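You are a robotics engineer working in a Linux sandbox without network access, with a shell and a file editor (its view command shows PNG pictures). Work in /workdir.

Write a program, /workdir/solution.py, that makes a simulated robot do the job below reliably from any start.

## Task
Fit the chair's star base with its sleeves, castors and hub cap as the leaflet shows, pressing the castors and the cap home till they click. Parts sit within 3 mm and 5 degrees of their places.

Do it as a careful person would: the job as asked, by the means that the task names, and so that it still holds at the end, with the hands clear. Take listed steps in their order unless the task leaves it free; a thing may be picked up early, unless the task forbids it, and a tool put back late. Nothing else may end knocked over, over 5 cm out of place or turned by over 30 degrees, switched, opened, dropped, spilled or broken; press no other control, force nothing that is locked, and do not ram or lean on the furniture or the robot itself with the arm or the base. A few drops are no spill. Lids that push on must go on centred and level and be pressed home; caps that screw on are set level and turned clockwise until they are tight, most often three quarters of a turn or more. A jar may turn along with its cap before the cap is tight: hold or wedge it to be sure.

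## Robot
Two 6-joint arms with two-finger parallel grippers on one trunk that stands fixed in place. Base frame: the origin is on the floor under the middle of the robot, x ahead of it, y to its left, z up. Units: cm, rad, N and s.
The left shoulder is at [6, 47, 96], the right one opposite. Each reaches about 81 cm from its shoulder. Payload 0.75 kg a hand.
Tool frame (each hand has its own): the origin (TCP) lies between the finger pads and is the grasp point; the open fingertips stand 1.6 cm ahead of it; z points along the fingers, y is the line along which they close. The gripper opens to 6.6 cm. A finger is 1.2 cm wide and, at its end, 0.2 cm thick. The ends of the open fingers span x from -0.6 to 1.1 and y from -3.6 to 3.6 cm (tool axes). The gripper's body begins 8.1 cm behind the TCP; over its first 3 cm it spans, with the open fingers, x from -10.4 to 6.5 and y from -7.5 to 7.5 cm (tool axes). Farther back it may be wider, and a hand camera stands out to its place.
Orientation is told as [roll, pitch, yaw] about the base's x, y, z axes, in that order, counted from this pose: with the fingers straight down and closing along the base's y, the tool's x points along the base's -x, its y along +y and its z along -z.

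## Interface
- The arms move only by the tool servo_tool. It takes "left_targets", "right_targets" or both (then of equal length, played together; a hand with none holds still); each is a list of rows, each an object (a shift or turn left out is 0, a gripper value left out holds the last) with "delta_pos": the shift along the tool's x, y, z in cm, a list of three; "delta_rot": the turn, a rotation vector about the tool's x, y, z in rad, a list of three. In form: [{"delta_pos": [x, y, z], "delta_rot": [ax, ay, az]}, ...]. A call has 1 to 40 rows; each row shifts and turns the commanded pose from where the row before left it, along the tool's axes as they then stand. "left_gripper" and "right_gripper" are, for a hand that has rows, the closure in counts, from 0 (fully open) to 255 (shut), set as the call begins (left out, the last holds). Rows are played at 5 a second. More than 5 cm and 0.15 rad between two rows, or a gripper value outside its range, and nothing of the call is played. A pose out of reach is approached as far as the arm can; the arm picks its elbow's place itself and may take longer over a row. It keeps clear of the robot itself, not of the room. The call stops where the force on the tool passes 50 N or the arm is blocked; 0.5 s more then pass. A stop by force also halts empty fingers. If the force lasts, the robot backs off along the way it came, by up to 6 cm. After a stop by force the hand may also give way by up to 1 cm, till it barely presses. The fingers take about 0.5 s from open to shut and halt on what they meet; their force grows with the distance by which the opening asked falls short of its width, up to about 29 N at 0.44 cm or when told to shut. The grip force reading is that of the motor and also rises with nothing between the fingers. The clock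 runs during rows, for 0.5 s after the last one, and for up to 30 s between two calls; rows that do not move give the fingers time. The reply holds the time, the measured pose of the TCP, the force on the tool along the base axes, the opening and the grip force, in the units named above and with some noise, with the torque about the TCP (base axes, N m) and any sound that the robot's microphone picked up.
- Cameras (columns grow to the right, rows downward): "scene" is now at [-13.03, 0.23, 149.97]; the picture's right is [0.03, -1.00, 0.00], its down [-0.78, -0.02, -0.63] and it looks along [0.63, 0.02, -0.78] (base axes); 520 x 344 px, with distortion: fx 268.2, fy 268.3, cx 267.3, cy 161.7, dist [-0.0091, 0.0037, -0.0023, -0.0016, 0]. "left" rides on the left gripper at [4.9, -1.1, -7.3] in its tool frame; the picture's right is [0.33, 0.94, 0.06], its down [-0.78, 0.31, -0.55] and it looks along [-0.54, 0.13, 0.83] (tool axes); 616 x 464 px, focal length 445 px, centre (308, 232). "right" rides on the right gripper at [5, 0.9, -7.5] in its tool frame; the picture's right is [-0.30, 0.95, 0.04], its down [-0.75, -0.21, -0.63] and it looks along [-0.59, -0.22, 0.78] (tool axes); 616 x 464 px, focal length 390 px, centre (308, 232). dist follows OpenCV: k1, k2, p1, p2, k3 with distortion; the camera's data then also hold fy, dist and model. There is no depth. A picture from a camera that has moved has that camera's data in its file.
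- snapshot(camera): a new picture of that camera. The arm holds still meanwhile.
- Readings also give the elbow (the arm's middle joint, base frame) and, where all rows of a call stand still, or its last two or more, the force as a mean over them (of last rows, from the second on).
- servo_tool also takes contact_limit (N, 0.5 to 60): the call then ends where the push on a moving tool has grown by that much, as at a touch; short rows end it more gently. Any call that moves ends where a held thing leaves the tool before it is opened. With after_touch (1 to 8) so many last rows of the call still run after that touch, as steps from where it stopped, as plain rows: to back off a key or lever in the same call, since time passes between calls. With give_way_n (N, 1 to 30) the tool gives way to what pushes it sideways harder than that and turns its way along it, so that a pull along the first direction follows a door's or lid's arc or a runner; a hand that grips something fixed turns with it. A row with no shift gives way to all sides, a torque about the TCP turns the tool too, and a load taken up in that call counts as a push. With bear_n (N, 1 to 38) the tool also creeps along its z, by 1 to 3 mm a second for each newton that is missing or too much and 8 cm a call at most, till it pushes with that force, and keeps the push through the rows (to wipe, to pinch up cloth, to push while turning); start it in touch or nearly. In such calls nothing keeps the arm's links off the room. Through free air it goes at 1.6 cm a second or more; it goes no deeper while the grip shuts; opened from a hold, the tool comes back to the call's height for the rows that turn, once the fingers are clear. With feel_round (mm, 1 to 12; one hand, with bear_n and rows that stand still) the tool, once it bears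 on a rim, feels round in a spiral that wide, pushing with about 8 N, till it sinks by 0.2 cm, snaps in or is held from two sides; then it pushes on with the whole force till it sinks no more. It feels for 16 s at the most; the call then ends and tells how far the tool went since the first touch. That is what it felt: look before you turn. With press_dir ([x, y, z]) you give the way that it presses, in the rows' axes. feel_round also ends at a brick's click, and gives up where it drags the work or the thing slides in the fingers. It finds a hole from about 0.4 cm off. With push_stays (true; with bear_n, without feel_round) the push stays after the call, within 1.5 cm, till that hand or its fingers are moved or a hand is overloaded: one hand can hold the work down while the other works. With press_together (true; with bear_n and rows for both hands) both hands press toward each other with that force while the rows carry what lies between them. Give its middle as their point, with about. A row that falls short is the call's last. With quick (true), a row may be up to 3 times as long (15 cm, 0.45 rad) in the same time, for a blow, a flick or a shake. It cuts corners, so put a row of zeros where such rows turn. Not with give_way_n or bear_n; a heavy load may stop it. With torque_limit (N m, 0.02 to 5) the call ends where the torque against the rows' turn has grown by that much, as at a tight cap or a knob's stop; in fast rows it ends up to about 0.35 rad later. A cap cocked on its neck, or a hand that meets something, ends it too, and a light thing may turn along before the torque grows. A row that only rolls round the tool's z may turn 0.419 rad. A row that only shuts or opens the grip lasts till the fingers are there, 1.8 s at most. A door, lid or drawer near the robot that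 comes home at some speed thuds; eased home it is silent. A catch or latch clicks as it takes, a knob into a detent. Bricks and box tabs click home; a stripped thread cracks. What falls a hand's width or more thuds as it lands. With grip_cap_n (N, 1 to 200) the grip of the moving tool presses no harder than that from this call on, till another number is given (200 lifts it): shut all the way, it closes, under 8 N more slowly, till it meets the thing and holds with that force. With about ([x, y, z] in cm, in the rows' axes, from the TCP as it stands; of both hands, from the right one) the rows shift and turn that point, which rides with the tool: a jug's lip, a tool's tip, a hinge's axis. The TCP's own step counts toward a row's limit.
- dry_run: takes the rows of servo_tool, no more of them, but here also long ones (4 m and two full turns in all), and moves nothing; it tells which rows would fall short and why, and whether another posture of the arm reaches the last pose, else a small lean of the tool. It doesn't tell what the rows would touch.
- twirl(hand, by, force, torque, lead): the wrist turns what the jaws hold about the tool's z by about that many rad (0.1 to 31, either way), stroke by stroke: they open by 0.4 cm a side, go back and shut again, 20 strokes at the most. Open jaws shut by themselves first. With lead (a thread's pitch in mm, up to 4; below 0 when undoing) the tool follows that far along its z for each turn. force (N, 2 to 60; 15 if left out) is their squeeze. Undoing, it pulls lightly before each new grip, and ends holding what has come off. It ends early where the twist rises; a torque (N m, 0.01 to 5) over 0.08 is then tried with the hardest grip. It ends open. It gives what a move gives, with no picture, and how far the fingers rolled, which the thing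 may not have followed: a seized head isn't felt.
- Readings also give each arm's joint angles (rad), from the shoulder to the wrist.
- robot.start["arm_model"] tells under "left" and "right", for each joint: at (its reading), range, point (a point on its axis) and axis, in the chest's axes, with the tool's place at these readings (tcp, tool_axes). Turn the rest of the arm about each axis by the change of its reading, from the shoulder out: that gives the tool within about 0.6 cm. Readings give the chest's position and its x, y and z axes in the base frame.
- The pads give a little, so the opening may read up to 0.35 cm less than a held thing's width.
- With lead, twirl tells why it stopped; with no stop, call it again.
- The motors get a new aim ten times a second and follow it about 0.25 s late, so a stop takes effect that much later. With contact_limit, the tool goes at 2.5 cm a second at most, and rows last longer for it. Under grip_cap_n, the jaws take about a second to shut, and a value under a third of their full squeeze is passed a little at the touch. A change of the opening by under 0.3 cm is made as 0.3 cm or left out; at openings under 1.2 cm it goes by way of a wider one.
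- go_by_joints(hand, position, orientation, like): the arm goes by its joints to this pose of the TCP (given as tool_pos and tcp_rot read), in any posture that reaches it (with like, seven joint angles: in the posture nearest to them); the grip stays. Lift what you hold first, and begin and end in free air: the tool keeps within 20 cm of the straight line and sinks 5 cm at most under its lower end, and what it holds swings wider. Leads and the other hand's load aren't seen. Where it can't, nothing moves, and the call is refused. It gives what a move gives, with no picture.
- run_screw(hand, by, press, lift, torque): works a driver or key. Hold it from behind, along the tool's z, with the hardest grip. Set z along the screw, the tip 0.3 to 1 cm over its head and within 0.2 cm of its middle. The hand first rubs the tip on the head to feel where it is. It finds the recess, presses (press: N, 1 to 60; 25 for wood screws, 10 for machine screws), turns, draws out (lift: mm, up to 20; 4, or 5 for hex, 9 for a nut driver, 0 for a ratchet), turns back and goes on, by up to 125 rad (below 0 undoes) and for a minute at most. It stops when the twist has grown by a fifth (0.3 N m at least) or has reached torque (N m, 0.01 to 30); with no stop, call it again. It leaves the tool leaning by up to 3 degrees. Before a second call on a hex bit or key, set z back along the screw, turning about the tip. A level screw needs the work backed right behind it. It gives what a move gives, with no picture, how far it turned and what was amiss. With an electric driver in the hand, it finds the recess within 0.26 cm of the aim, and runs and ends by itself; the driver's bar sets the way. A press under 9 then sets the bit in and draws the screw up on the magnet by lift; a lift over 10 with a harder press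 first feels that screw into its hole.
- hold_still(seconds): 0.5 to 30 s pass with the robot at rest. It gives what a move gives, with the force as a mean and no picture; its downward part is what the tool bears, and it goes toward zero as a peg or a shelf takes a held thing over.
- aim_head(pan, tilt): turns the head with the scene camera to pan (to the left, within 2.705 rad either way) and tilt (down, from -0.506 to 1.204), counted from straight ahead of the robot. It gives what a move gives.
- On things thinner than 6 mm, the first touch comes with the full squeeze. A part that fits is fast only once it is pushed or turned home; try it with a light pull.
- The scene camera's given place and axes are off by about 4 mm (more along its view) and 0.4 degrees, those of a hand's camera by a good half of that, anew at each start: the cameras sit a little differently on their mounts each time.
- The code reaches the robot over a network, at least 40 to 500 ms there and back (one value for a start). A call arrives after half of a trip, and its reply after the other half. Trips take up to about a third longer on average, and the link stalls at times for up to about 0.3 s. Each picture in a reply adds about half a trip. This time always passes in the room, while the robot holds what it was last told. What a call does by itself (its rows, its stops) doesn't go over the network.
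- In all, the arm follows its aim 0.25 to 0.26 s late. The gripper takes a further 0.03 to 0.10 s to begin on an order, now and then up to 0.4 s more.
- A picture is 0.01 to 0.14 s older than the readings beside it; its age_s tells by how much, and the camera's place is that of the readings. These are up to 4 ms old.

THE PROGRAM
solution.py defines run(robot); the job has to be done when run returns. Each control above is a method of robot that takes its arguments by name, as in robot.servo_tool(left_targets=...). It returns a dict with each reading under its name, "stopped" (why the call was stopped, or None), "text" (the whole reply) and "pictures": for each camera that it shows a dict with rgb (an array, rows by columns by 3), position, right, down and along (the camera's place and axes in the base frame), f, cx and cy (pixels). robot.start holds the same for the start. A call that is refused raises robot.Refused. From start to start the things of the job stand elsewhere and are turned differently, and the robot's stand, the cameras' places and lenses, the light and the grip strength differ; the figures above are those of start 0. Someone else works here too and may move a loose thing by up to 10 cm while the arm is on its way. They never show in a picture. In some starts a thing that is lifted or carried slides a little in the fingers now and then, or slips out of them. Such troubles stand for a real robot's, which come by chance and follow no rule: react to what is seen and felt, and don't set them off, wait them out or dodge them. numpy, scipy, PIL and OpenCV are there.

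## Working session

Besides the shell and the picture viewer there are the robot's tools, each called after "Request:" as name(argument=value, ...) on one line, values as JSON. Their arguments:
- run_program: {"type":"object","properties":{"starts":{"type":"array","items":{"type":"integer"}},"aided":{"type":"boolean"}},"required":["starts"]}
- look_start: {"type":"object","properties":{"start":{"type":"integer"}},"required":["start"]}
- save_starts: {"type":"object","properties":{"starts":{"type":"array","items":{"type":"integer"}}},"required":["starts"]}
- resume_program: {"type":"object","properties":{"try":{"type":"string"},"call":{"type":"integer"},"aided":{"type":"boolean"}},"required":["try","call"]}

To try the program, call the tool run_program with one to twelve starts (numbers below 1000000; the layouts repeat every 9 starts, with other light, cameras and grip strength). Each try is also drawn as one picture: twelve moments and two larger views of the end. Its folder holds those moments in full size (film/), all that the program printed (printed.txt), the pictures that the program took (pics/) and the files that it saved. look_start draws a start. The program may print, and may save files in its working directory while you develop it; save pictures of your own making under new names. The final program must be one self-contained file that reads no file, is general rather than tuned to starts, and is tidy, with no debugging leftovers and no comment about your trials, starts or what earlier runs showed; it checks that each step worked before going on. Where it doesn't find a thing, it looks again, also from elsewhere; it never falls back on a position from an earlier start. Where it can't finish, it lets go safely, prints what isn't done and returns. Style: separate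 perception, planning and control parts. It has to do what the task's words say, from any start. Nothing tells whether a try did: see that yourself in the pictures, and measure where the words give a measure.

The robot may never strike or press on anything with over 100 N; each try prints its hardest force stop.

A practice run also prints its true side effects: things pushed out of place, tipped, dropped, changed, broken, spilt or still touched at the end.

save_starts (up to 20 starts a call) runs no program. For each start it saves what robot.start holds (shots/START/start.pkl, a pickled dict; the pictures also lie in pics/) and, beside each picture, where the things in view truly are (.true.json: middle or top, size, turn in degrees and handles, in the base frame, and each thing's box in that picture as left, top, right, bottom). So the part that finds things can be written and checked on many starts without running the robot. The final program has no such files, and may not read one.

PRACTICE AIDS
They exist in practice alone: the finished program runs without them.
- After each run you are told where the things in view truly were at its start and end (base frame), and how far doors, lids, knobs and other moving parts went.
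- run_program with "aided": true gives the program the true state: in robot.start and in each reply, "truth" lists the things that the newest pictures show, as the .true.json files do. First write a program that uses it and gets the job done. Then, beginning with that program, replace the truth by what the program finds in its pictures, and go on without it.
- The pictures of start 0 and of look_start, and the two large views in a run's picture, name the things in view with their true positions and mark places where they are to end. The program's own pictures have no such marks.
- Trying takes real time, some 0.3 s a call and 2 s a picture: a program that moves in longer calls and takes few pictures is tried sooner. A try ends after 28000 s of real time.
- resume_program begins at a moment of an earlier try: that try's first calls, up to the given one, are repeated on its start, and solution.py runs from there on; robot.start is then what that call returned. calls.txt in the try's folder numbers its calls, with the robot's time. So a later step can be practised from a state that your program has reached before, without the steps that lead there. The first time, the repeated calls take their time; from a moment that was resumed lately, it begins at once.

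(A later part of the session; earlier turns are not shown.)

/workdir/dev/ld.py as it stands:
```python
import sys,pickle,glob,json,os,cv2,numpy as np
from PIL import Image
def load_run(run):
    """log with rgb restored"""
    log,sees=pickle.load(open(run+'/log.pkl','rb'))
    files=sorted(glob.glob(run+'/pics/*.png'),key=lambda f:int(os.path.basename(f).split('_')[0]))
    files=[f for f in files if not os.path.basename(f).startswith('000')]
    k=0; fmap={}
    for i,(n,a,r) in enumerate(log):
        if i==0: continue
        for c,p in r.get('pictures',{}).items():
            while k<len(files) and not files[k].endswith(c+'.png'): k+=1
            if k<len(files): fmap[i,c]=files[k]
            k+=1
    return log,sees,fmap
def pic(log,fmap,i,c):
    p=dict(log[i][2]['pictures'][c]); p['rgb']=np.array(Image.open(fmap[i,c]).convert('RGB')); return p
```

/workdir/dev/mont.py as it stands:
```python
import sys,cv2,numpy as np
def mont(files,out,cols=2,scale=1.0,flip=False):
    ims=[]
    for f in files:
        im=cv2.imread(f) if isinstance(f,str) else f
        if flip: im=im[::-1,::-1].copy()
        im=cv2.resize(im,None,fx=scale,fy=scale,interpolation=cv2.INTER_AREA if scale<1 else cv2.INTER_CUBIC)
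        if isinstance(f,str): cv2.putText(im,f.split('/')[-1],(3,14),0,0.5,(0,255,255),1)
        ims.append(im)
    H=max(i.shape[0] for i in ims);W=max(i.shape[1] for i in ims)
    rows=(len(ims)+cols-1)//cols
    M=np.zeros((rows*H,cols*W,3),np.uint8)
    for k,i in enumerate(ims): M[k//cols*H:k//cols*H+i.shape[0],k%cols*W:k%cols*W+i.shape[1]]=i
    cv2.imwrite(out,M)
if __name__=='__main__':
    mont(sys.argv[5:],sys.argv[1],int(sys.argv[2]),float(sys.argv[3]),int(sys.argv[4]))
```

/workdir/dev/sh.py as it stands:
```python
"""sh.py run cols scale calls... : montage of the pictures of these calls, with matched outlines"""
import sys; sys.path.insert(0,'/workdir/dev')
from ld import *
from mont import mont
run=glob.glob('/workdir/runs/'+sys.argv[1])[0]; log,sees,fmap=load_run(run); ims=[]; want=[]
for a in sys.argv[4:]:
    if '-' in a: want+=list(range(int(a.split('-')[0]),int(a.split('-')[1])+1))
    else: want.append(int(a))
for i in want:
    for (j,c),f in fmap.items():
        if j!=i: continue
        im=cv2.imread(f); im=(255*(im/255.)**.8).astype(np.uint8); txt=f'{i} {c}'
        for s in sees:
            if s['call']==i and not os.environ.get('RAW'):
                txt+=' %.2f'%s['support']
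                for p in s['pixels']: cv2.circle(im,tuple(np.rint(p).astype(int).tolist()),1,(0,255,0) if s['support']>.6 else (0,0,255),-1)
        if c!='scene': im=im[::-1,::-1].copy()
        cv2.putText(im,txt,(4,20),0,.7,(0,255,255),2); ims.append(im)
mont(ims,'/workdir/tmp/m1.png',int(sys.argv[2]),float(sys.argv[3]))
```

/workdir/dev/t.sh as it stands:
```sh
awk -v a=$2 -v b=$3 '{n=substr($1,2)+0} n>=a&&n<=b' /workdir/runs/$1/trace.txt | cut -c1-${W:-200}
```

```bash
cd /workdir && grep -nE "GRASP|PRINT|WORKING| NO |HOME|!!" runs/020_start118/trace.txt | cut -c1-260; echo; grep -nE "GRASP|PRINT|WORKING| NO |HOME|!!" runs/020_start122/trace.txt | cut -c1-260
```

```text
36:[25 49s]    see cap table left NO 0.32 216 step [-1.29  0.31 -1.02] [0.1 0.2 0. ] at [32.64 38.1  74.41] yaw 0.0 
37:[25 49s]    see cap table left NO 0.49 94 step [-0.36  0.27  0.06] [ 0.  -0.1  0. ] at [49.32 38.   74.41] yaw 0.0 
38:[25 49s]    see cap table left NO 0.53 113 step [ 0.35 -0.1  -0.01] [ 0.1  0.  -0. ] at [37.72 51.15 74.41] yaw 0.0 
39:[25 49s]    see cap table left NO 0.42 192 step [ 0.33 -0.29 -0.47] [-0.1  0.3 -0. ] at [38.39 45.54 74.41] yaw 0.0 
40:[25 49s]    see cap table left NO 0.53 79 step [-1.   -0.1  -0.57] [ 0.1 -0.   0. ] at [54.88 38.5  74.41] yaw 0.0 
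41:[25 49s]    see cap table left NO 0.26 231 step [ 0.11  0.06 -0.19] [ 0.1 -0.  -0. ] at [32.84 43.86 74.41] yaw 0.0 
42:[25 49s]    see castor table left NO 0.53 188 step [-1.61  0.05 -0.14] [ 0.5  0.1 -3.1] at [41.27 38.09 76.7 ] yaw 180.0 
43:[25 49s]    see castor table left NO 0.31 291 step [-0.08 -0.33 -0.79] [-0.2 -0.   0.5] at [28.5  36.47 76.7 ] yaw 90.0 
44:[25 49s]    see castor table left NO 0.48 165 step [-0.89 -0.06 -0.18] [ 0.  -0.1 -3. ] at [44.25 38.31 76.7 ] yaw 0.0 
45:[25 49s]    see castor table left NO 0.52 120 step [ 0.12 -0.57 -0.42] [-0.4  0.1  3.6] at [36.31 47.81 76.7 ] yaw 120.0 
46:[25 49s]    see castor table left NO 0.34 258 step [-0.96  0.09  1.19] [0.2 0.1 5.1] at [29.54 33.09 76.7 ] yaw 0.0 
47:[25 49s]    see castor table left NO 0.47 127 step [-0.04  0.14  0.19] [ 0.5  0.  -6.7] at [44.03 26.71 76.7 ] yaw -150.0 
49:[27 59s]    see cap table left NO 0.44 157 step [-0.    0.31 -0.18] [ 0. -0.  0.] at [53.6  37.9  74.41] yaw 0.0 
50:[27 59s]    see cap table left NO 0.41 208 step [ 0.11  0.02 -0.33] [ 0.2 -0.  -0. ] at [46.92 38.16 74.41] yaw 0.0 
51:[27 59s]    see castor table left NO 0.49 227 step [-0.16 -0.01  0.19] [ 0.4 -0.2 -2.2] at [47.64 37.74 76.7 ] yaw 0.0 
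52:[27 59s]    see castor table left NO 0.47 175 step [-0.05 -0.26  0.41] [ 0.2 -0.   1.7] at [42.47 39.08 76.7 ] yaw -75.0 
54:[29 66s]    see cap table right NO 0.47 129 step [-0.37  0.12  0.38] [-0.   0.2  0. ] at [ 52.27 -41.69  74.41] yaw 0.0 
55:[29 66s]    see cap table right NO 0.31 182 step [-0.41 -0.16  0.17] [ 0.1 -0.1 -0. ] at [ 41.61 -41.72  74.41] yaw 0.0 
56:[29 66s]    see cap table right NO 0.49 144 step [1.87 0.34 0.95] [ 0.1 -0.3  0.1] at [ 46.69 -36.1   74.41] yaw 0.0 
57:[29 66s]    see cap table right NO 0.53 207 step [ 0.3  -0.1   0.05] [ 0.1 -0.4 -0. ] at [ 35.83 -35.7   74.41] yaw 0.0 
58:[29 66s]    see cap table right NO 0.46 234 step [-0.06 -0.04  0.12] [0.  0.1 0. ] at [ 32.04 -41.    74.41] yaw 0.0 
59:[29 66s]    see cap table right NO 0.35 153 step [ 0.3   0.9  -0.76] [-0.   0.1  0. ] at [ 35.8  -46.87  74.41] yaw 0.0 
60:[29 66s]    see cap table right NO 0.29 174 step [-0.28  0.    0.04] [ 0.1 -0.1  0. ] at [ 43.22 -29.27  74.41] yaw 0.0 
62:[29 66s]    see castor table right NO 0.7 220 step [ 0.14 -0.2  -0.37] [-0.4  0.5 -1.4] at [ 32.99 -35.91  76.7 ] yaw 0.0 
66:[29 66s]    see castor table right NO 0.32 216 step [ 0.59  0.12 -0.21] [ 0.3 -0.  -0.7] at [ 42.9  -23.23  76.7 ] yaw -45.0 
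67:[29 66s]    see castor table right NO 0.29 244 step [-0.08 -0.07  0.29] [ 0.4  0.1 -3.1] at [ 35.33 -30.38  76.7 ] yaw 0.0 
68:[29 66s]    see castor table right NO 0.23 244 step [-0.26  0.07  0.26] [-0.1  0.  -2. ] at [ 32.65 -30.56  76.7 ] yaw 180.0 
70:[31 75s]    see cap table right NO 0.7 20 step [ 0.02 -0.77  0.13] [-0. -0. -0.] at [ 47.01 -46.78  74.4 ] yaw 0.0 
71:[31 75s]    see cap table right NO 0.28 36 step [0.25 1.73 0.06] [ 0. -0.  0.] at [ 46.96 -37.78  74.4 ] yaw 0.0 
72:[31 75s]    see cap table right NO 0.66 73 step [ 0.85  0.   -0.41] [0.1 0.  0. ] at [ 56.1  -36.04  74.4 ] yaw 0.0 
73:[31 75s]    see cap table right NO 0.3 202 step [-2.35  0.96 -0.08] [-0.1 -0.  -0. ] at [ 51.81 -42.94  74.4 ] yaw 0.0 
74:[31 75s]    see castor table right NO 0.41 157 step [-0.38  0.07  0.03] [ 0.2  0.  -1.4] at [ 76.8  -25.47  76.69] yaw 30.0 
75:[31 75s]    see castor table right NO 0.46 97 step [-0.41  0.17 -0.03] [-0.2  0.   3.4] at [ 68.34 -15.5   76.69] yaw -30.0 
76:[31 75s]    see castor table right NO 0.37 105 step [-0.07  0.47 -0.01] [ 0.6 -0.  -9.8] at [ 80.84 -29.52  76.69] yaw 15.0 
77:[31 75s]    see castor table right NO 0.24 257 step [-0.07  0.01  0.05] [ 0.5 -0.  -0.8] at [ 46.22 -30.25  76.69] yaw 0.0 
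80:[33 84s]    see castor table left NO 0.33 260 step [-0.02  0.48  0.41] [ 0.3 -0.  -5.1] at [36.8  48.9  76.69] yaw 120.0 
81:[33 84s]    see castor table left NO 0.35 231 step [ 0.18  0.3  -0.94] [-0.4 -0.   0.3] at [32.12 41.06 76.69] yaw -90.0 
83:[35 92s]    see castor table left NO 0.36 265 step [-0.1  -0.12  0.03] [-0.2 -0.   3.8] at [48.05 41.74 76.69] yaw -75.0 
85:[37 98s]    see castor table right NO 0.46 175 step [ 0.04 -0.41 -0.04] [-0.1 -0.   3.1] at [ 34.83 -38.99  76.69] yaw 120.0 
86:[37 98s]    see castor table right NO 0.21 280 step [ 0.14 -0.06  0.11] [-0.2  0.   6.3] at [ 32.82 -51.14  76.69] yaw 180.0 
87:[37 98s]    see castor table right NO 0.35 133 step [-1.75 -2.05  0.14] [ 0.2 -0.1 -2.7] at [ 44.5  -51.03  76.69] yaw 180.0 
89:[39 106s]    see castor table right NO 0.22 272 step [-0.13 -0.08 -0.1 ] [-0.4 -0.   2.2] at [ 47.   -51.27  76.69] yaw 0.0 
91:[41 113s]    see castor table left NO 0.43 197 step [-0.23  0.76 -0.84] [-0.4 -0.   2.2] at [45.12 37.25 76.69] yaw -90.0 
92:[41 113s]    see castor table left NO 0.37 255 step [ 0.07 -0.3  -0.39] [ 0.1 -0.1 -2.9] at [37.65 34.05 76.69] yaw 105.0 
93:[41 113s]    see castor table left NO 0.36 281 step [ 0.03 -1.4  -0.08] [-0.1  0.  -0.7] at [31.87 33.51 76.69] yaw 180.0 
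94:[41 113s]    see castor table left NO 0.39 138 step [-0.6  -0.05  0.04] [-0.4  0.   2.5] at [34.44 47.57 76.69] yaw -30.0 
95:[41 113s]    see castor table left NO 0.23 211 step [-0.18  0.15  0.03] [ 0.1 -0.  -0.8] at [28.93 41.1  76.69] yaw 0.0 
97:[43 120s]    see castor table left NO 0.41 293 step [-0.03  0.39 -0.54] [ 0.5 -0.3 -6.8] at [43.99 34.66 76.69] yaw 0.0 
98:[43 120s]    see castor table left NO 0.39 258 step [ 0.78 -0.89 -0.6 ] [-0.9 -0.  14.3] at [53.37 34.48 76.69] yaw 165.0 
99:[43 120s]    see castor table left NO 0.2 224 step [ 0.03  0.23 -0.03] [ 0.3  0.  -2.5] at [42.62 41.04 76.69] yaw 0.0 
104:[47 137s] WORKING [51.46  1.69  0.  ] 180.0 hub [55.46  0.69 73.61] size 1.0279770456836461 [('base', [55.5, 0.7, 73.6]), ('sleeve', [30.3, 37.2, 77.4]), ('sleeve', [38.6, 36.7, 77.7]), ('sleeve', [53.0, 36.0, 77.5]), ('sleeve', [42.3, 36.2, 77.7]), ('slee
105:[47 137s] GRASP sleeve of leg 5 [30.27 37.23 77.41] tilt 6 yaw -15 seat yaw -29
108:[49 141s] GRASP sleeve of leg 5 [30.26 37.21 77.46] tilt 6 yaw -15 seat yaw -29
143:[78 187s] HOME sleeve of leg 5 [ 0.03 -0.02  0.06] lean 1.3
165:[96 232s] GRASP sleeve of leg 1 [38.56 36.7  77.55] tilt 6 yaw -15 seat yaw -30
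168:[98 237s] GRASP sleeve of leg 1 [38.6  36.7  77.55] tilt 6 yaw -15 seat yaw -30
195:[122 274s] HOME sleeve of leg 1 [0.02 0.02 0.02] lean 1.6
217:[140 318s] GRASP sleeve of leg 2 [42.25 36.18 77.62] tilt 6 yaw -15 seat yaw -30
220:[142 323s] GRASP sleeve of leg 2 [42.38 36.18 77.55] tilt 6 yaw -15 seat yaw -30
243:[162 356s] HOME sleeve of leg 2 [-0.03  0.02  0.04] lean 1.4
265:[180 400s] GRASP sleeve of leg 3 [46.24 36.6  77.56] tilt 6 yaw -15 seat yaw -30
268:[182 406s] GRASP sleeve of leg 3 [46.26 36.63 77.58] tilt 6 yaw -15 seat yaw -30
292:[203 440s] HOME sleeve of leg 3 [-0.04 -0.01  0.04] lean 1.3
293:[203 440s] GRASP sleeve of leg 4 [52.96 35.96 77.43] tilt 6 yaw -15 seat yaw -64
296:[205 445s] GRASP sleeve of leg 4 [52.81 35.95 77.59] tilt 6 yaw -15 seat yaw -64
298:[207 450s]    see sleeve table left NO 0.1 205 step [-0.04  0.22  0.01] [ 0. -0. -0.] at [52.81 35.95 77.18] yaw 0.0 
301:[210 455s]    see sleeve table left NO 0.33 85 step [ 0.08  0.04 -0.1 ] [-0.2 -0.1  0. ] at [49.87 39.5  76.95] yaw 0.0 
302:[210 455s]    see sleeve table left NO 0.32 82 step [0.01 0.13 0.18] [0.1 0.  0. ] at [52.55 36.26 76.95] yaw 0.0 
303:[210 455s]    see sleeve table left NO 0.28 61 step [0.34 0.22 0.06] [0.1 0.1 0. ] at [66.63 17.16 76.95] yaw 0.0 
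304:[210 455s]    see sleeve table left NO 0.41 68 step [ 1.45 -0.41  0.92] [-0.  0.  0.] at [65.79 19.5  76.95] yaw 0.0 
306:[212 459s]    see sleeve table left NO 0.25 106 step [-0.08  0.44  0.01] [0.1 0.2 0. ] at [38.92 35.31 76.95] yaw 0.0 
307:[212 459s]    see sleeve table left NO 0.26 82 step [-0.14  0.04 -0.11] [0.1 0.1 0. ] at [52.83 35.13 76.95] yaw 0.0 
308:[212 459s]    see sleeve table left NO 0.27 103 step [ 0.07 -0.15  0.01] [ 0.1 -0.  -0. ] at [39.16 37.85 76.95] yaw 0.0 
309:[212 459s]    see sleeve table left NO 0.31 83 step [-0.11  0.02  0.17] [-0.1  0.2  0. ] at [49.16 39.22 76.95] yaw 0.0 
311:[214 464s]    see sleeve table left NO 0.38 87 step [ 0.11 -0.21 -0.32] [ 0.1 -0.1 -0. ] at [50.01 38.93 76.95] yaw 0.0 
312:[214 464s]    see sleeve table left NO 0.31 88 step [ 1.58 -1.82  0.38] [-0.1 -0.2 -0. ] at [48.04 40.99 76.95] yaw 0.0 
313:[214 464s]    see sleeve table left NO 0.34 58 step [0.95 0.82 0.02] [ 0.1 -0.   0.1] at [66.2  16.9  76.95] yaw 0.0 
314:[214 464s]    see sleeve table left NO 0.3 86 step [-0.1  -0.05  0.06] [-0.1  0.  -0. ] at [53.39 40.95 76.95] yaw 0.0 
315:[214 464s]    see sleeve table left NO 0.22 111 step [0.19 0.13 0.05] [-0.  -0.1  0. ] at [39.13 40.89 76.95] yaw 0.0 
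316:[214 464s]    see sleeve table left NO 0.32 87 step [2.38 0.93 0.02] [ 0.  -0.3  0. ] at [47.47 37.95 76.95] yaw 0.0 
317:[214 464s] PRINT sleeve of leg 4: the part is not where it was; trying again
319:[216 468s]    see sleeve table left NO 0.32 105 step [ 0.09  0.15 -0.06] [-0.   0.1  0. ] at [28.94 36.56 76.95] yaw 0.0 
320:[216 468s]    see sleeve table left NO 0.35 105 step [-0.12 -0.13  0.29] [ 0.2  0.3 -0. ] at [29.05 39.86 76.95] yaw 0.0 
321:[216 468s]    see sleeve table left NO 0.31 96 step [ 0.09  0.01 -0.09] [-0.  0.  0.] at [33.03 36.68 76.95] yaw 0.0 
322:[216 468s]    see sleeve table left NO 0.32 71 step [-0.28 -0.81  0.  ] [ 0.2  0.  -0. ] at [49.29 39.77 76.95] yaw 0.0 
323:[216 468s]    see sleeve table left NO 0.33 69 step [0.17 0.49 0.1 ] [-0.   0.1  0. ] at [51.13 37.77 76.95] yaw 0.0 
324:[216 468s]    see sleeve table left NO 0.26 95 step [-0.06 -0.08 -0.01] [ 0.1  0.  -0. ] at [33.38 39.86 76.95] yaw 0.0 
325:[216 468s]    see sleeve table left NO 0.29 80 step [-0.06  0.1   0.11] [-0.1 -0.   0. ] at [43.66 36.67 76.95] yaw 0.0 
327:[218 471s]    see sleeve table left NO 0.29 95 step [ 0.11  0.08 -0.12] [-0.   0.1 -0. ] at [49.97 39.67 76.95] yaw 0.0 
328:[218 471s]    see sleeve table left NO 0.36 90 step [ 0.08  0.09 -0.2 ] [-0.1  0.   0. ] at [52.73 36.45 76.95] yaw 0.0 
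330:[220 475s]    see sleeve table right NO 0.0 0 step [0. 0. 0.] [0. 0. 0.] at [ 51.18 -33.83  76.95] yaw 0.0 
331:[220 475s]    see sleeve table right NO 0.0 0 step [0. 0. 0.] [0. 0. 0.] at [ 47.98 -34.    76.95] yaw 0.0 
332:[220 475s]    see sleeve table right NO 0.0 0 step [0. 0. 0.] [0. 0. 0.] at [ 37.51 -33.9   76.95] yaw 0.0 
333:[220 475s]    see sleeve table right NO 0.0 0 step [0. 0. 0.] [0. 0. 0.] at [ 62.83 -34.08  76.95] yaw 0.0 
334:[220 475s]    see sleeve table right NO 0.0 0 step [0. 0. 0.] [0. 0. 0.] at [ 63.03 -37.96  76.95] yaw 0.0 
335:[220 475s]    see sleeve table right NO 0.0 0 step [0. 0. 0.] [0. 0. 0.] at [ 51.01 -38.04  76.95] yaw 0.0 
336:[220 475s]    see sleeve table right NO 0.0 0 step [0. 0. 0.] [0. 0. 0.] at [ 47.48 -37.87  76.95] yaw 0.0 
338:[222 478s]    see sleeve table right NO 0.0 0 step [0. 0. 0.] [0. 0. 0.] at [ 59.53 -34.31  76.95] yaw 0.0 
339:[222 478s]    see sleeve table right NO 0.0 0 step [0. 0. 0.] [0. 0. 0.] at [ 59.53 -38.32  76.95] yaw 0.0 
340:[222 478s]    see sleeve table right NO 0.29 59 step [0.49 0.01 0.34] [-0.  -0.1 -0. ] at [ 80.79 -27.15  76.95] yaw 0.0 
341:[222 478s]    see sleeve table right NO 0.0 0 step [0. 0. 0.] [0. 0. 0.] at [ 46.72 -46.31  76.95] yaw 0.0 
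342:[222 478s]    see sleeve table right NO 0.0 0 step [0. 0. 0.] [0. 0. 0.] at [ 46.24 -38.24  76.95] yaw 0.0 
344:[224 481s]    see sleeve table left NO 0.22 116 step [-0.38 -0.06 -0.05] [ 0.2  0.  -0. ] at [33.7  40.5  76.95] yaw 0.0 
346:[226 485s]    see sleeve table left NO 0.28 117 step [ 0.05 -0.16 -0.05] [-0.   0.1 -0. ] at [50.03 39.25 76.95] yaw 0.0 
347:[226 485s]    see sleeve table left NO 0.34 104 step [ 0.2  -0.09 -0.1 ] [-0.3 -0.1 -0. ] at [47.9  40.71 76.95] yaw 0.0 
349:[228 488s]    see sleeve table right NO 0.0 0 step [0. 0. 0.] [0. 0. 0.] at [ 51.18 -44.64  76.95] yaw 0.0 
350:[228 488s]    see sleeve table right NO 0.0 0 step [0. 0. 0.] [0. 0. 0.] at [ 62.58 -36.21  76.95] yaw 0.0 
351:[228 488s]    see sleeve table right NO 0.0 0 step [0. 0. 0.] [0. 0. 0.] at [ 47.13 -48.05  76.95] yaw 0.0 
352:[228 488s]    see sleeve table right NO 0.0 0 step [0. 0. 0.] [0. 0. 0.] at [ 51.14 -48.05  76.95] yaw 0.0 
353:[228 488s]    see sleeve table right NO 0.0 0 step [0. 0. 0.] [0. 0. 0.] at [ 59.83 -36.4   76.95] yaw 0.0 
354:[228 488s]    see sleeve table right NO 0.4 35 step [1.09 1.32 0.91] [ 0.1 -0.2  0. ] at [ 51.98 -35.75  76.95] yaw 0.0 
355:[228 488s]    see sleeve table right NO 0.0 0 step [0. 0. 0.] [0. 0. 0.] at [ 47.37 -36.38  76.95] yaw 0.0 
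357:[230 492s]    see sleeve table right NO 0.0 0 step [0. 0. 0.] [0. 0. 0.] at [ 46.95 -48.1   76.95] yaw 0.0 
359:[232 495s]    see sleeve table left NO 0.31 107 step [0.08 0.02 0.09] [ 0.1  0.1 -0. ] at [29.29 35.55 76.95] yaw 0.0 
360:[232 495s]    see sleeve table left NO 0.25 103 step [ 0.09 -0.23  0.11] [-0.   0.1 -0. ] at [29.27 38.5  76.95] yaw 0.0 
361:[232 495s]    see sleeve table left NO 0.37 78 step [-0.12  0.12  0.34] [-0.  -0.1  0. ] at [51.58 35.41 76.95] yaw 0.0 
362:[232 495s]    see sleeve table left NO 0.28 97 step [-0.1   0.05  0.02] [0.  0.2 0. ] at [33.43 35.55 76.95] yaw 0.0 
363:[232 495s]    see sleeve table left NO 0.39 74 step [-0.1  -0.18  0.15] [ 0.  0. -0.] at [51.76 38.53 76.95] yaw 0.0 
364:[232 495s]    see sleeve table left NO 0.24 90 step [-0.32  0.06 -0.15] [0.  0.1 0. ] at [38.36 35.55 76.95] yaw 0.0 
365:[232 495s]    see sleeve table left NO 0.23 83 step [-0.23  0.06 -0.08] [-0.1 -0.   0. ] at [44.08 35.55 76.95] yaw 0.0 
366:[232 495s]    see sleeve table left NO 0.32 97 step [-0.07 -2.74 -0.2 ] [-0.  -0.  -0.1] at [33.58 38.5  76.95] yaw 0.0 
368:[234 499s]    see sleeve table left NO 0.36 94 step [ 0.21 -0.02 -0.03] [ 0.1  0.2 -0. ] at [50.39 38.52 76.95] yaw 0.0 
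369:[234 499s]    see sleeve table left NO 0.32 92 step [ 0.06  0.13 -0.11] [0.1 0.1 0. ] at [53.23 35.44 76.95] yaw 0.0 
370:[234 499s]    see sleeve table left NO 0.29 100 step [-0.01  0.13 -0.24] [-0.1  0.1  0. ] at [48.05 35.44 76.95] yaw 0.0 
372:[236 504s]    see sleeve table right NO 0.0 0 step [0. 0. 0.] [0. 0. 0.] at [ 60.33 -34.63  76.95] yaw 0.0 
373:[236 504s]    see sleeve table right NO 0.0 0 step [0. 0. 0.] [0. 0. 0.] at [ 47.73 -34.72  76.95] yaw 0.0 
374:[236 504s]    see sleeve table right NO 0.0 0 step [0. 0. 0.] [0. 0. 0.] at [ 59.06 -31.36  76.95] yaw 0.0 
375:[236 504s]    see sleeve table right NO 0.0 0 step [0. 0. 0.] [0. 0. 0.] at [ 50.48 -34.72  76.95] yaw 0.0 
< truncated lines 129-328 >
...stor table right NO 0.45 127 step [-1.72 -2.39 -0.16] [ 0.3 -0.  -2.6] at [ 43.95 -54.05  76.75] yaw 180.0 
69:[39 102s]    see castor table right NO 0.32 276 step [0.92 0.04 0.07] [0.1 0.  0.8] at [ 52.38 -54.42  76.75] yaw 180.0 
71:[41 110s]    see castor table left NO 0.41 165 step [ 0.03 -0.42  0.25] [-0.6 -0.1  7.8] at [52.34 42.52 76.75] yaw 135.0 
72:[41 110s]    see castor table left NO 0.55 181 step [ 0.5  -0.02 -0.01] [-0.3  0.1  2.4] at [48.06 31.77 76.75] yaw 165.0 
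73:[41 110s]    see castor table left NO 0.5 236 step [ 0.06  0.44 -0.95] [-0.1  0.   0.6] at [31.07 35.39 76.75] yaw -90.0 
74:[41 110s]    see castor table left NO 0.49 210 step [-0.2   0.2  -0.24] [-0.4  0.1  2.9] at [38.1  34.74 76.75] yaw -90.0 
76:[43 116s]    see castor table left NO 0.44 202 step [-0.06 -0.97 -0.85] [-0.1 -0.1 -3.7] at [56.04 42.55 76.75] yaw 150.0 
77:[43 116s]    see castor table left NO 0.47 240 step [-0.34 -0.3  -0.44] [-0.1  0.1  2.8] at [50.53 31.27 76.75] yaw 165.0 
78:[43 116s]    see castor table left NO 0.34 233 step [ 0.1  -0.04  0.16] [ 0.2  0.  -2.7] at [43.47 36.24 76.75] yaw 15.0 
79:[43 116s]    see castor table left NO 0.4 232 step [ 0.23 -0.48 -0.84] [-0.4  0.   5.5] at [42.66 32.03 76.75] yaw 180.0 
84:[47 133s] WORKING [47.76 -0.18  0.  ] 180.0 hub [51.76 -4.18 73.71] size 1.013428250592522 [('base', [51.8, -4.2, 73.7]), ('sleeve', [32.8, 33.7, 77.3]), ('sleeve', [39.9, 33.2, 77.4]), ('sleeve', [45.5, 37.2, 77.3]), ('sleeve', [52.3, 34.9, 77.5]), ('sleev
85:[47 133s] GRASP sleeve of leg 5 [32.76 33.69 77.29] tilt 6 yaw -30 seat yaw -34
88:[49 137s] GRASP sleeve of leg 5 [32.73 33.71 77.44] tilt 6 yaw -30 seat yaw -34
111:[69 172s] HOME sleeve of leg 5 [ 0.02  0.04 -0.  ] lean 1.0
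133:[87 216s] GRASP sleeve of leg 1 [39.93 33.22 77.38] tilt 6 yaw -15 seat yaw -35
136:[89 221s] GRASP sleeve of leg 1 [39.93 33.25 77.53] tilt 6 yaw -15 seat yaw -35
159:[109 255s] HOME sleeve of leg 1 [0.04 0.02 0.  ] lean 1.0
181:[127 301s] GRASP sleeve of leg 2 [45.55 37.14 77.43] tilt 6 yaw -15 seat yaw -35
184:[129 306s] GRASP sleeve of leg 2 [45.48 37.15 77.59] tilt 6 yaw -15 seat yaw -35
186:[131 311s]    see sleeve table left NO 0.07 195 step [ 0.3  -0.47 -0.01] [-0.  -0.   0.1] at [45.49 37.15 77.19] yaw -0.0 
189:[134 317s]    see sleeve table left NO 0.36 76 step [ 0.17 -0.07 -0.19] [-0.1 -0.1 -0. ] at [41.4  34.01 77.09] yaw 0.0 
190:[134 317s]    see sleeve table left NO 0.27 95 step [-0.13 -0.12  0.13] [ 0.   0.2 -0. ] at [32.2  37.46 77.09] yaw 0.0 
191:[134 317s]    see sleeve table left NO 0.2 96 step [0.04 0.16 0.02] [0.1 0.2 0. ] at [31.94 34.26 77.09] yaw 0.0 
193:[136 321s]    see sleeve table left NO 0.53 78 step [ 0.04 -0.07  0.01] [-0.4 -0.1  0. ] at [41.56 34.34 77.09] yaw 0.0 
194:[136 321s]    see sleeve table left NO 0.21 94 step [ 0.01 -0.05  0.03] [ 0.1  0.  -0. ] at [32.22 33.14 77.09] yaw 0.0 
196:[136 321s] PRINT sleeve of leg 2: the part is not where it was; trying again
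197:[136 321s] GRASP sleeve of leg 2 [52.31 34.81 77.6 ] tilt 6 yaw -15 seat yaw -35
200:[138 326s] GRASP sleeve of leg 2 [52.35 34.8  77.62] tilt 6 yaw -15 seat yaw -35
226:[161 363s] HOME sleeve of leg 2 [ 0.01  0.03 -0.02] lean 1.0
248:[179 408s] GRASP sleeve of leg 3 [56.61 33.23 78.29] tilt 6 yaw -15 seat yaw -35
251:[181 414s] GRASP sleeve of leg 3 [57.46 33.48 77.88] tilt 6 yaw -15 seat yaw -35
275:[202 449s] HOME sleeve of leg 3 [-0.04 -0.03 -0.03] lean 1.0
276:[202 449s] GRASP sleeve of leg 4 [57.66 33.51 77.72] tilt 6 yaw -15 seat yaw -9
278:[204 454s]    see sleeve table left NO 0.13 135 step [-1.03 -0.17  0.31] [-0.1  0.2 -0.1] at [57.66 33.51 77.31] yaw 0.0 
281:[207 460s]    see sleeve table left NO 0.36 95 step [ 0.04  0.   -0.06] [-0. -0. -0.] at [42.99 35.56 77.12] yaw 0.0 
283:[209 463s]    see sleeve table left NO 0.43 99 step [-0.23 -0.22  0.06] [ 0.1  0.  -0. ] at [41.81 34.2  77.12] yaw 0.0 
284:[209 463s]    see sleeve table left NO 0.36 73 step [ 0.15  0.06 -0.06] [0.1 0.1 0. ] at [55.34 31.83 77.12] yaw 0.0 
286:[211 468s]    see sleeve table left NO 0.31 54 step [ 0.07 -0.11  0.03] [ 0.  0. -0.] at [63.98 14.96 77.12] yaw 0.0 
287:[211 468s]    see sleeve table left NO 0.46 52 step [-0.04  0.02 -0.08] [ 0. -0. -0.] at [76.18 20.3  77.12] yaw 0.0 
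288:[211 468s]    see sleeve table left NO 0.41 71 step [-0.06 -0.09 -0.1 ] [ 0.2  0.3 -0. ] at [41.99 34.64 77.12] yaw 0.0 
289:[211 468s]    see sleeve table left NO 0.43 44 step [0.48 0.07 0.02] [0.1 0.1 0. ] at [60.74 12.36 77.12] yaw 0.0 
290:[211 468s]    see sleeve table left NO 0.35 75 step [ 0.06 -0.04 -0.19] [-0.1 -0.   0. ] at [56.61 37.25 77.12] yaw 0.0 
291:[211 468s]    see sleeve table left NO 0.47 73 step [-0.61 -2.78  0.56] [ 0.1  0.1 -0. ] at [42.59 37.71 77.12] yaw 0.0 
292:[211 468s]    see sleeve table left NO 0.36 55 step [ 0.21 -1.14  0.79] [ 0.  -0.1 -0. ] at [63.1  17.18 77.12] yaw 0.0 
293:[211 468s] PRINT sleeve of leg 4: the part is not where it was; trying again
295:[213 472s]    see sleeve table left NO 0.38 69 step [-0.34  0.03 -0.04] [ 0.  -0.1 -0. ] at [41.23 34.21 77.12] yaw 0.0 
296:[213 472s]    see sleeve table left NO 0.33 84 step [ 0.4  -0.04 -0.04] [-0.1 -0.1 -0. ] at [31.91 37.51 77.12] yaw 0.0 
297:[213 472s]    see sleeve table left NO 0.3 86 step [-0.14  0.06  0.07] [ 0.1 -0.2 -0. ] at [31.78 34.51 77.12] yaw 0.0 
298:[213 472s]    see sleeve table left NO 0.27 56 step [-0.16  0.17 -0.02] [0.  0.1 0. ] at [55.31 36.77 77.12] yaw 0.0 
300:[215 476s]    see sleeve table left NO 0.33 87 step [ 0.02 -0.02 -0.21] [-0.1 -0.2  0. ] at [43.04 35.55 77.12] yaw 0.0 
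302:[217 478s]    see sleeve table right NO 0.0 0 step [0. 0. 0.] [0. 0. 0.] at [ 50.74 -37.25  77.12] yaw 0.0 
303:[217 478s]    see sleeve table right NO 0.0 0 step [0. 0. 0.] [0. 0. 0.] at [ 62.68 -37.79  77.12] yaw 0.0 
304:[217 478s]    see sleeve table right NO 0.0 0 step [0. 0. 0.] [0. 0. 0.] at [ 62.31 -41.53  77.12] yaw 0.0 
305:[217 478s]    see sleeve table right NO 0.0 0 step [0. 0. 0.] [0. 0. 0.] at [ 50.58 -41.46  77.12] yaw 0.0 
306:[217 478s]    see sleeve table right NO 0.0 0 step [0. 0. 0.] [0. 0. 0.] at [ 47.5  -37.08  77.12] yaw 0.0 
307:[217 478s]    see sleeve table right NO 0.0 0 step [0. 0. 0.] [0. 0. 0.] at [ 50.23 -49.28  77.12] yaw 0.0 
309:[219 482s]    see sleeve table right NO 0.0 0 step [0. 0. 0.] [0. 0. 0.] at [ 58.57 -38.11  77.12] yaw 0.0 
310:[219 482s]    see sleeve table right NO 0.31 62 step [0.16 0.02 0.09] [-0.1 -0.1  0. ] at [ 77.81 -25.16  77.12] yaw 0.0 
311:[219 482s]    see sleeve table right NO 0.0 0 step [0. 0. 0.] [0. 0. 0.] at [ 58.85 -41.99  77.12] yaw 0.0 
312:[219 482s]    see sleeve table right NO 0.0 0 step [0. 0. 0.] [0. 0. 0.] at [ 46.85 -37.71  77.12] yaw 0.0 
313:[219 482s]    see sleeve table right NO 0.21 61 step [-0.88 -0.19 -0.54] [-0.1  0.1  0. ] at [ 80.41 -24.6   77.12] yaw 0.0 
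315:[221 486s]    see sleeve table left NO 0.22 99 step [ 0.36  0.04 -0.02] [ 0. -0.  0.] at [31.98 37.89 77.12] yaw 0.0 
318:[225 492s]    see sleeve table right NO 0.0 0 step [0. 0. 0.] [0. 0. 0.] at [ 49.89 -47.91  77.12] yaw 0.0 
319:[225 492s]    see sleeve table right NO 0.0 0 step [0. 0. 0.] [0. 0. 0.] at [ 61.65 -40.    77.12] yaw 0.0 
320:[225 492s]    see sleeve table right NO 0.0 0 step [0. 0. 0.] [0. 0. 0.] at [ 49.35 -39.57  77.12] yaw 0.0 
321:[225 492s]    see sleeve table right NO 0.0 0 step [0. 0. 0.] [0. 0. 0.] at [ 46.03 -51.13  77.12] yaw 0.0 
322:[225 492s]    see sleeve table right NO 0.0 0 step [0. 0. 0.] [0. 0. 0.] at [ 49.57 -51.77  77.12] yaw 0.0 
323:[225 492s]    see sleeve table right NO 0.0 0 step [0. 0. 0.] [0. 0. 0.] at [ 37.69 -47.31  77.12] yaw 0.0 
325:[227 496s]    see sleeve table right NO 0.0 0 step [0. 0. 0.] [0. 0. 0.] at [ 58.43 -39.57  77.12] yaw 0.0 
326:[227 496s]    see sleeve table right NO 0.0 0 step [0. 0. 0.] [0. 0. 0.] at [ 46.19 -51.19  77.12] yaw 0.0 
328:[229 500s]    see sleeve table left NO 0.49 72 step [ 0.07  0.16 -0.24] [ 0.1 -0.1  0. ] at [41.54 34.36 77.12] yaw 0.0 
329:[229 500s]    see sleeve table left NO 0.39 87 step [-0.05  0.03  0.04] [ 0.1 -0.  -0. ] at [31.89 33.24 77.12] yaw 0.0 
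330:[229 500s]    see sleeve table left NO 0.46 74 step [1.8  1.36 0.59] [-0.1  0.1  0. ] at [39.06 32.88 77.12] yaw 0.0 
331:[229 500s]    see sleeve table left NO 0.31 61 step [-0.01  0.14  0.01] [0.  0.1 0. ] at [55.44 32.25 77.12] yaw 0.0 
332:[229 500s]    see sleeve table left NO 0.26 86 step [-0.1  -0.12  0.11] [ 0.1  0.1 -0. ] at [32.02 36.13 77.12] yaw 0.0 
333:[229 500s]    see sleeve table left NO 0.3 60 step [ 0.   -0.15  0.08] [-0.1 -0.  -0. ] at [55.49 35.41 77.12] yaw 0.0 
334:[229 500s]    see sleeve table left NO 0.32 81 step [-0.1   0.13  0.05] [ 0. -0.  0.] at [35.84 33.   77.12] yaw 0.0 
335:[229 500s]    see sleeve table left NO 0.26 70 step [0.16 0.08 0.02] [ 0.1 -0.   0. ] at [45.89 32.62 77.12] yaw 0.0 
337:[231 504s]    see sleeve table left NO 0.42 103 step [-0.   -0.06  0.19] [-0.2  0.   0. ] at [41.76 34.39 77.12] yaw 0.0 
338:[231 504s]    see sleeve table left NO 0.34 79 step [ 0.    0.15 -0.06] [0.1 0.  0. ] at [55.3  32.19 77.12] yaw 0.0 
339:[231 504s]    see sleeve table left NO 0.32 85 step [-0.06  0.12 -0.26] [0.2 0.1 0. ] at [50.39 32.45 77.12] yaw 0.0 
341:[233 508s]    see sleeve table right NO 0.0 0 step [0. 0. 0.] [0. 0. 0.] at [ 59.29 -38.53  77.12] yaw 0.0 
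342:[233 508s]    see sleeve table right NO 0.0 0 step [0. 0. 0.] [0. 0. 0.] at [ 46.97 -38.16  77.12] yaw 0.0 
343:[233 508s]    see sleeve table right NO 0.0 0 step [0. 0. 0.] [0. 0. 0.] at [ 36.45 -45.67  77.12] yaw 0.0 
344:[233 508s]    see sleeve table right NO 0.0 0 step [0. 0. 0.] [0. 0. 0.] at [ 59.46 -34.97  77.12] yaw 0.0 
345:[233 508s]    see sleeve table right NO 0.0 0 step [0. 0. 0.] [0. 0. 0.] at [ 47.13 -34.53  77.12] yaw 0.0 
347:[235 511s]    see sleeve table right NO 0.32 59 step [0.12 0.18 0.23] [ 0.1 -0.   0. ] at [ 78.19 -25.67  77.12] yaw 0.0 
348:[235 511s]    see sleeve table right NO 0.47 15 step [-0.01 -0.95 -0.24] [ 0. -0. -0.] at [ 55.38 -35.24  77.12] yaw 0.0 
350:[237 515s]    see sleeve table left NO 0.28 106 step [-0.07 -0.04 -0.1 ] [-0.   0.1  0. ] at [41.62 34.13 77.12] yaw 0.0 
352:[239 518s]    see sleeve table left NO 0.22 100 step [ 0.04 -0.   -0.08] [ 0.1 -0.   0. ] at [56.54 36.16 77.12] yaw 0.0 
354:[241 522s]    see sleeve table right NO 0.0 0 step [0. 0. 0.] [0. 0. 0.] at [ 49.72 -48.09  77.12] yaw 0.0 
355:[241 522s]    see sleeve table right NO 0.0 0 step [0. 0. 0.] [0. 0. 0.] at [ 48.21 -44.51  77.12] yaw 0.0 
356:[241 522s]    see sleeve table right NO 0.0 0 step [0. 0. 0.] [0. 0. 0.] at [ 47.16 -48.09  77.12] yaw 0.0 
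357:[241 522s]    see sleeve table right NO 0.0 0 step [0. 0. 0.] [0. 0. 0.] at [ 47.1  -37.03  77.12] yaw 0.0 
358:[241 522s]    see sleeve table right NO 0.0 0 step [0. 0. 0.] [0. 0. 0.] at [ 47.79 -32.91  77.12] yaw 0.0 
359:[241 522s]    see sleeve table right NO 0.31 81 step [ 0.1   0.06 -0.02] [ 0.1  0.  -0. ] at [ 40.82 -51.22  77.12] yaw 0.0 
360:[241 522s]    see sleeve table right NO 0.0 0 step [0. 0. 0.] [0. 0. 0.] at [ 57.7  -38.24  77.12] yaw 0.0 
362:[243 526s]    see sleeve table right NO 0.25 85 step [ 0.01  0.11 -0.11] [ 0.1  0.  -0. ] at [ 54.84 -51.69  77.12] yaw 0.0 
363:[243 526s]    see sleeve table right NO 0.86 14 step [ 0.17 -1.02 -0.16] [-0. -0. -0.] at [ 43.41 -44.41  77.12] yaw 0.0 
364:[243 526s]    see sleeve table right NO 0.0 0 step [0. 0. 0.] [0. 0. 0.] at [ 58.32 -36.08  77.12] yaw 0.0 
365:[243 526s]    see sleeve table right NO 0.14 92 step [-0.04  0.11 -0.02] [ 0.2  0.  -0. ] at [ 51.03 -51.54  77.12] yaw 0.0 
367:[245 530s]    see sleeve table left NO 0.49 67 step [ 0.07  0.26 -0.08] [-0.1  0.   0. ] at [41.2  34.04 77.12] yaw 0.0 
368:[245 530s]    see sleeve table left NO 0.0 0 step [0. 0. 0.] [0. 0. 0.] at [41.52 20.   77.12] yaw 0.0 
369:[245 530s]    see sleeve table left NO 0.44 70 step [-0.1  -2.83  0.77] [ 0.1 -0.3 -0.1] at [40.88 37.84 77.12] yaw 0.0 
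370:[245 530s]    see sleeve table left NO 0.33 58 step [-0.29  0.19 -0.13] [-0. -0.  0.] at [55.88 37.18 77.12] yaw 0.0 
371:[245 530s]    see sleeve table left NO 0.35 75 step [-0.01  0.1   0.12] [-0.2  0.1  0. ] at [32.23 38.35 77.12] yaw 0.0 
373:[247 534s]    see sleeve table left NO 0.5 62 step [-0.03  0.09  0.13] [ 0. -0.  0.] at [41.92 34.73 77.12] yaw 0.0 
374:[247 534s]    see sleeve table left NO 1.0 34 step [ 2.32 -0.04  1.12] [-0.1 -0.3  0.1] at [64.72 15.74 77.12] yaw 0.0 
375:[247 534s]    see sleeve table left NO 0.32 73 step [-0.12  0.03  0.03] [-0.1 -0.   0. ] at [56.31 37.39 77.12] yaw 0.0 
376:[247 534s]    see sleeve table left NO 0.45 62 step [-0.29 -2.45  0.7 ] [-0.1 -0.1 -0. ] at [42.14 37.62 77.12] yaw 0.0 
378:[249 539s]    see sleeve table right NO 0.0 0 step [0. 0. 0.] [0. 0. 0.] at [ 61.67 -40.83  77.12] yaw 0.0 
379:[249 539s]    see sleeve table right NO 0.0 0 step [0. 0. 0.] [0. 0. 0.] at [ 61.4  -44.63  77.12] yaw 0.0 
380:[249 539s]    see sleeve table right NO 0.0 0 step [0. 0. 0.] [0. 0. 0.] at [ 58.13 -43.66  77.12] yaw 0.0 
381:[249 539s]    see sleeve table right NO 0.0 0 step [0. 0. 0.] [0. 0. 0.] at [ 58.61 -40.12  77.12] yaw 0.0 
382:[249 539s]    see sleeve table right NO 0.0 0 step [0. 0. 0.] [0. 0. 0.] at [ 46.35 -39.41  77.12] yaw 0.0 
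383:[249 539s]    see sleeve table right NO 0.0 0 step [0. 0. 0.] [0. 0. 0.] at [ 46.58 -43.46  77.12] yaw 0.0 
384:[249 539s]    see sleeve table right NO 0.0 0 step [0. 0. 0.] [0. 0. 0.] at [ 45.9  -50.52  77.12] yaw 0.0 
386:[251 542s]    see sleeve table right NO 0.52 23 step [ 0.09  0.35 -0.12] [-0. -0.  0.] at [ 54.97 -44.06  77.12] yaw 0.0 
387:[251 542s]    see sleeve table right NO 0.0 0 step [0. 0. 0.] [0. 0. 0.] at [ 43.26 -43.92  77.12] yaw 0.0 
388:[251 542s]    see sleeve table right NO 0.0 0 step [0. 0. 0.] [0. 0. 0.] at [ 46.23 -40.26  77.12] yaw 0.0 
390:[253 546s]    see sleeve table left NO 0.28 57 step [0.13 0.06 0.11] [ 0.  -0.1  0. ] at [52.62 37.2  77.12] yaw 0.0 
393:[257 553s]    see sleeve table right NO 0.0 0 step [0. 0. 0.] [0. 0. 0.] at [ 45.55 -41.77  77.12] yaw 0.0 
394:[257 553s]    see sleeve table right NO 0.57 42 step [ 0.16  0.68 -0.06] [0.  0.2 0. ] at [ 33.55 -41.38  77.12] yaw 0.0 
395:[257 553s]    see sleeve table right NO 0.0 0 step [0. 0. 0.] [0. 0. 0.] at [ 44.84 -52.97  77.12] yaw 0.0 
396:[257 553s]    see sleeve table right NO 0.0 0 step [0. 0. 0.] [0. 0. 0.] at [ 33.27 -52.94  77.12] yaw 0.0 
397:[257 553s]    see sleeve table right NO 0.0 0 step [0. 0. 0.] [0. 0. 0.] at [ 48.28 -49.9   77.12] yaw 0.0 
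399:[259 556s]    see sleeve table right NO 0.6 25 step [-0.37  0.92 -0.16] [ 0.  -0.1  0. ] at [ 54.41 -42.26  77.12] yaw 0.0 
400:[259 556s]    see sleeve table right NO 0.0 0 step [0. 0. 0.] [0. 0. 0.] at [ 57.28 -38.31  77.12] yaw 0.0 
401:[259 556s] PRINT Stopped: no loose sleeve can be found.
406:[263 567s] PRINT Not done: sleeve of leg 4, castor of leg 1, castor of leg 2, castor of leg 3, castor of leg 4, castor of leg 5, hub cap
```

View /workdir/runs/020_start118/film.png

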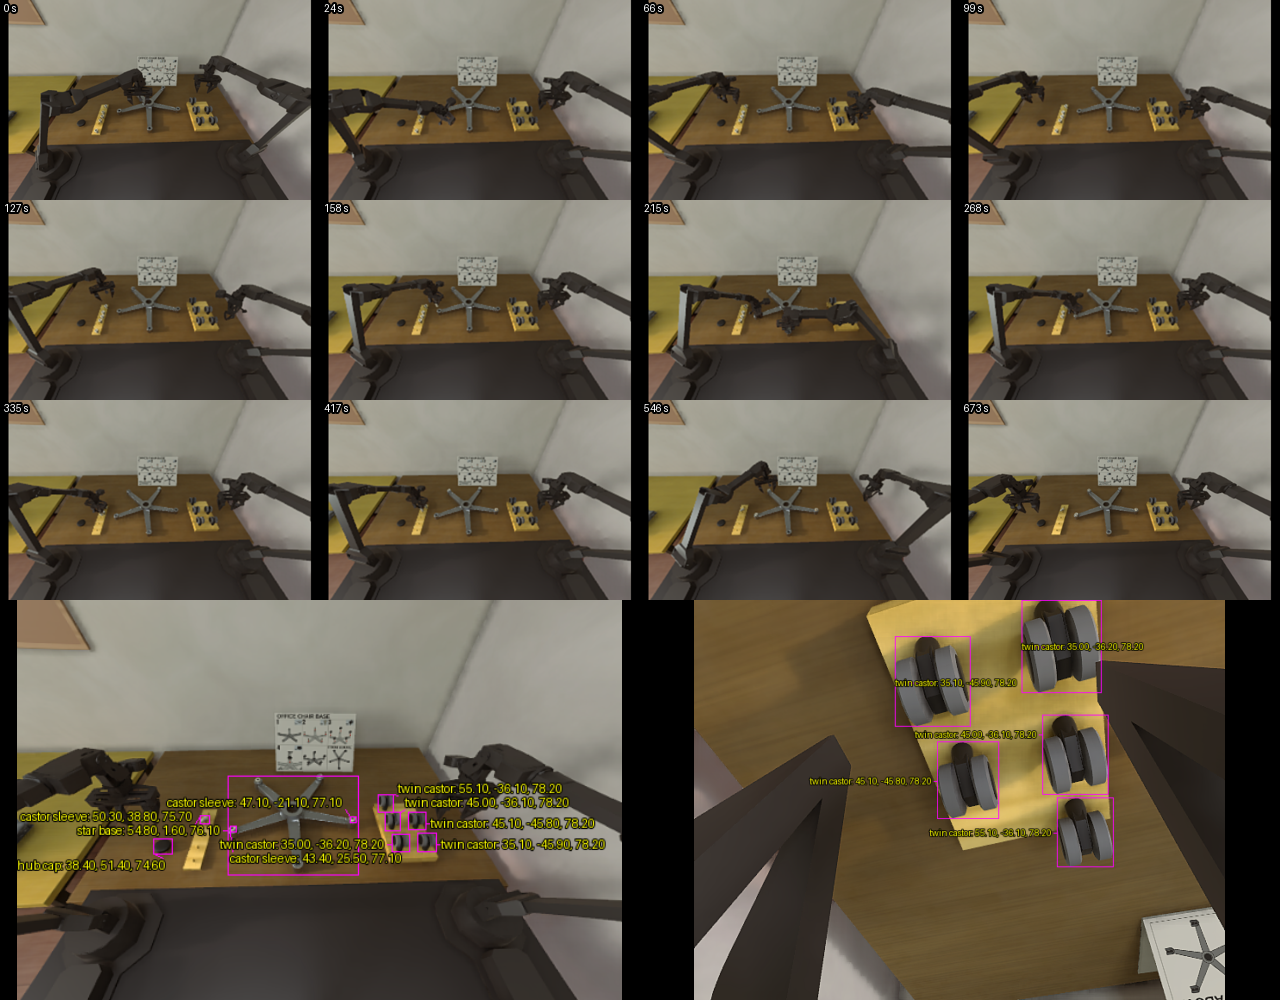

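```bash
cd /workdir && bash dev/t.sh 020_start118 204 208; bash dev/t.sh 020_start122 128 132; bash dev/t.sh 020_start120 72 80 | grep -v " NO 0.[0-5]. [0-9]* .*76.[0-9]*\]" ; RAW=1 python3 dev/sh.py 020_start118 3 0.8 205 207 210; cp tmp/m1.png tmp/m2.png;  RAW=1 python3 dev/sh.py 020_start122 3 0.8 129 131 134; python3 -c "
import cv2,numpy as np
cv2.imwrite('tmp/m1.png',np.vstack([cv2.imread('tmp/m2.png'),cv2.imread('tmp/m1.png')]))"
```

```text
[204 445s]    left 11 to [45.9 36.7 83.4] err [-0.06  0.04  0.12] rot 0.4  F [ 1. -0.  2.] gap 6.6
[205 445s]    see sleeve table left ok 0.96 145 step [-0.13 -0.02  0.18] [-0.1 -0.5 -0. ] at [52.81 35.95 77.18] yaw 0.0 
[205 445s] GRASP sleeve of leg 4 [52.81 35.95 77.59] tilt 6 yaw -15 seat yaw -64
[206 450s]    left 11 to [53.1 35.9 82.1] err [ 0.02 -0.06 -0.1 ] rot 0.3  F [-6.  1.  1.] gap 6.6
[207 450s]    see sleeve table left NO 0.1 205 step [-0.04  0.22  0.01] [ 0. -0. -0.] at [52.81 35.95 77.18] yaw 0.0 
[208 452s]    left 5 to [53.2 35.8 85. ] err [ 0.07  0.01 -0.07] rot 0.2  F [ 1.  0. -3.] gap 6.6
[128 306s]    left 16 to [38.1 39.  83.3] err [0.19 0.01 0.19] rot 0.2  F [ 1. -1.  2.] gap 6.59
[129 306s]    see sleeve table left ok 1.0 129 step [-0.01  0.01  0.21] [-0.2 -0.6  0. ] at [45.49 37.15 77.19] yaw -0.0 
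[129 306s] GRASP sleeve of leg 2 [45.48 37.15 77.59] tilt 6 yaw -15 seat yaw -35
[130 311s]    left 12 to [45.8 37.1 82.1] err [-0.    0.08 -0.13] rot 0.4  F [-4.  1.  0.] gap 6.59
[131 311s]    see sleeve table left NO 0.07 195 step [ 0.3  -0.47 -0.01] [-0.  -0.   0.1] at [45.49 37.15 77.19] yaw -0.0 
[132 314s]    left 5 to [45.8 37.1 85. ] err [-0.02  0.11 -0.09] rot 0.1  F [-1.  0. -3.] gap 6.59
[72 144s]    see base table right ok 0.96 299 step [ 0.17 -0.13 -0.07] [ 0.  -0.3  0.2] at [52.8   1.96 73.48] yaw 111.2 
[72 144s] MISS [0.6  0.68] 3.2
[73 149s]    right 20 to [ 28.  -42.  101.5] err [0.08 0.08 0.09] rot 0.3  F [ 1.  0. -2.] gap 6.58
[73 149s] GRASP sleeve of leg 1 [47.64 33.79 76.94] tilt 6 yaw -15 seat yaw -31
[74 154s]    left 16 to [40.6 34.2 82.7] err [-0.05 -0.03 -0.02] rot 0.3  F [ 1. -0.  2.] gap 6.61
[75 154s]    see sleeve table left ok 0.94 118 step [-0.2   0.04  0.21] [-0.1 -0.5  0. ] at [47.44 33.82 76.74] yaw 0.0 
[75 154s] GRASP sleeve of leg 1 [47.44 33.82 77.13] tilt 6 yaw -15 seat yaw -31
[76 159s]    left 11 to [47.8 33.7 81.7] err [-0.06 -0.05 -0.13] rot 0.3  F [-6.  1.  1.] gap 6.61
[78 161s]    left 5 to [47.7 33.7 84.6] err [-0.05 -0.01 -0.06] rot 0.2  F [-1.  0. -3.] gap 6.61
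[79 164s]    left 10 to [31.2 34.9 94.1] err [0.2  0.01 0.01] rot 0.6  F [ 5. -2. -0.] gap 6.61
[80 164s]    see sleeve table left ok 0.88 67 step [-0.05 -0.08 -0.12] [-0.1 -0.1 -0. ] at [45.19 35.64 76.57] yaw 0.0 
[80 164s] PRINT sleeve of leg 1: the part is not where it was; trying again
[80 164s] GRASP sleeve of leg 1 [45.19 35.64 76.95] tilt 6 yaw -15 seat yaw -31
```

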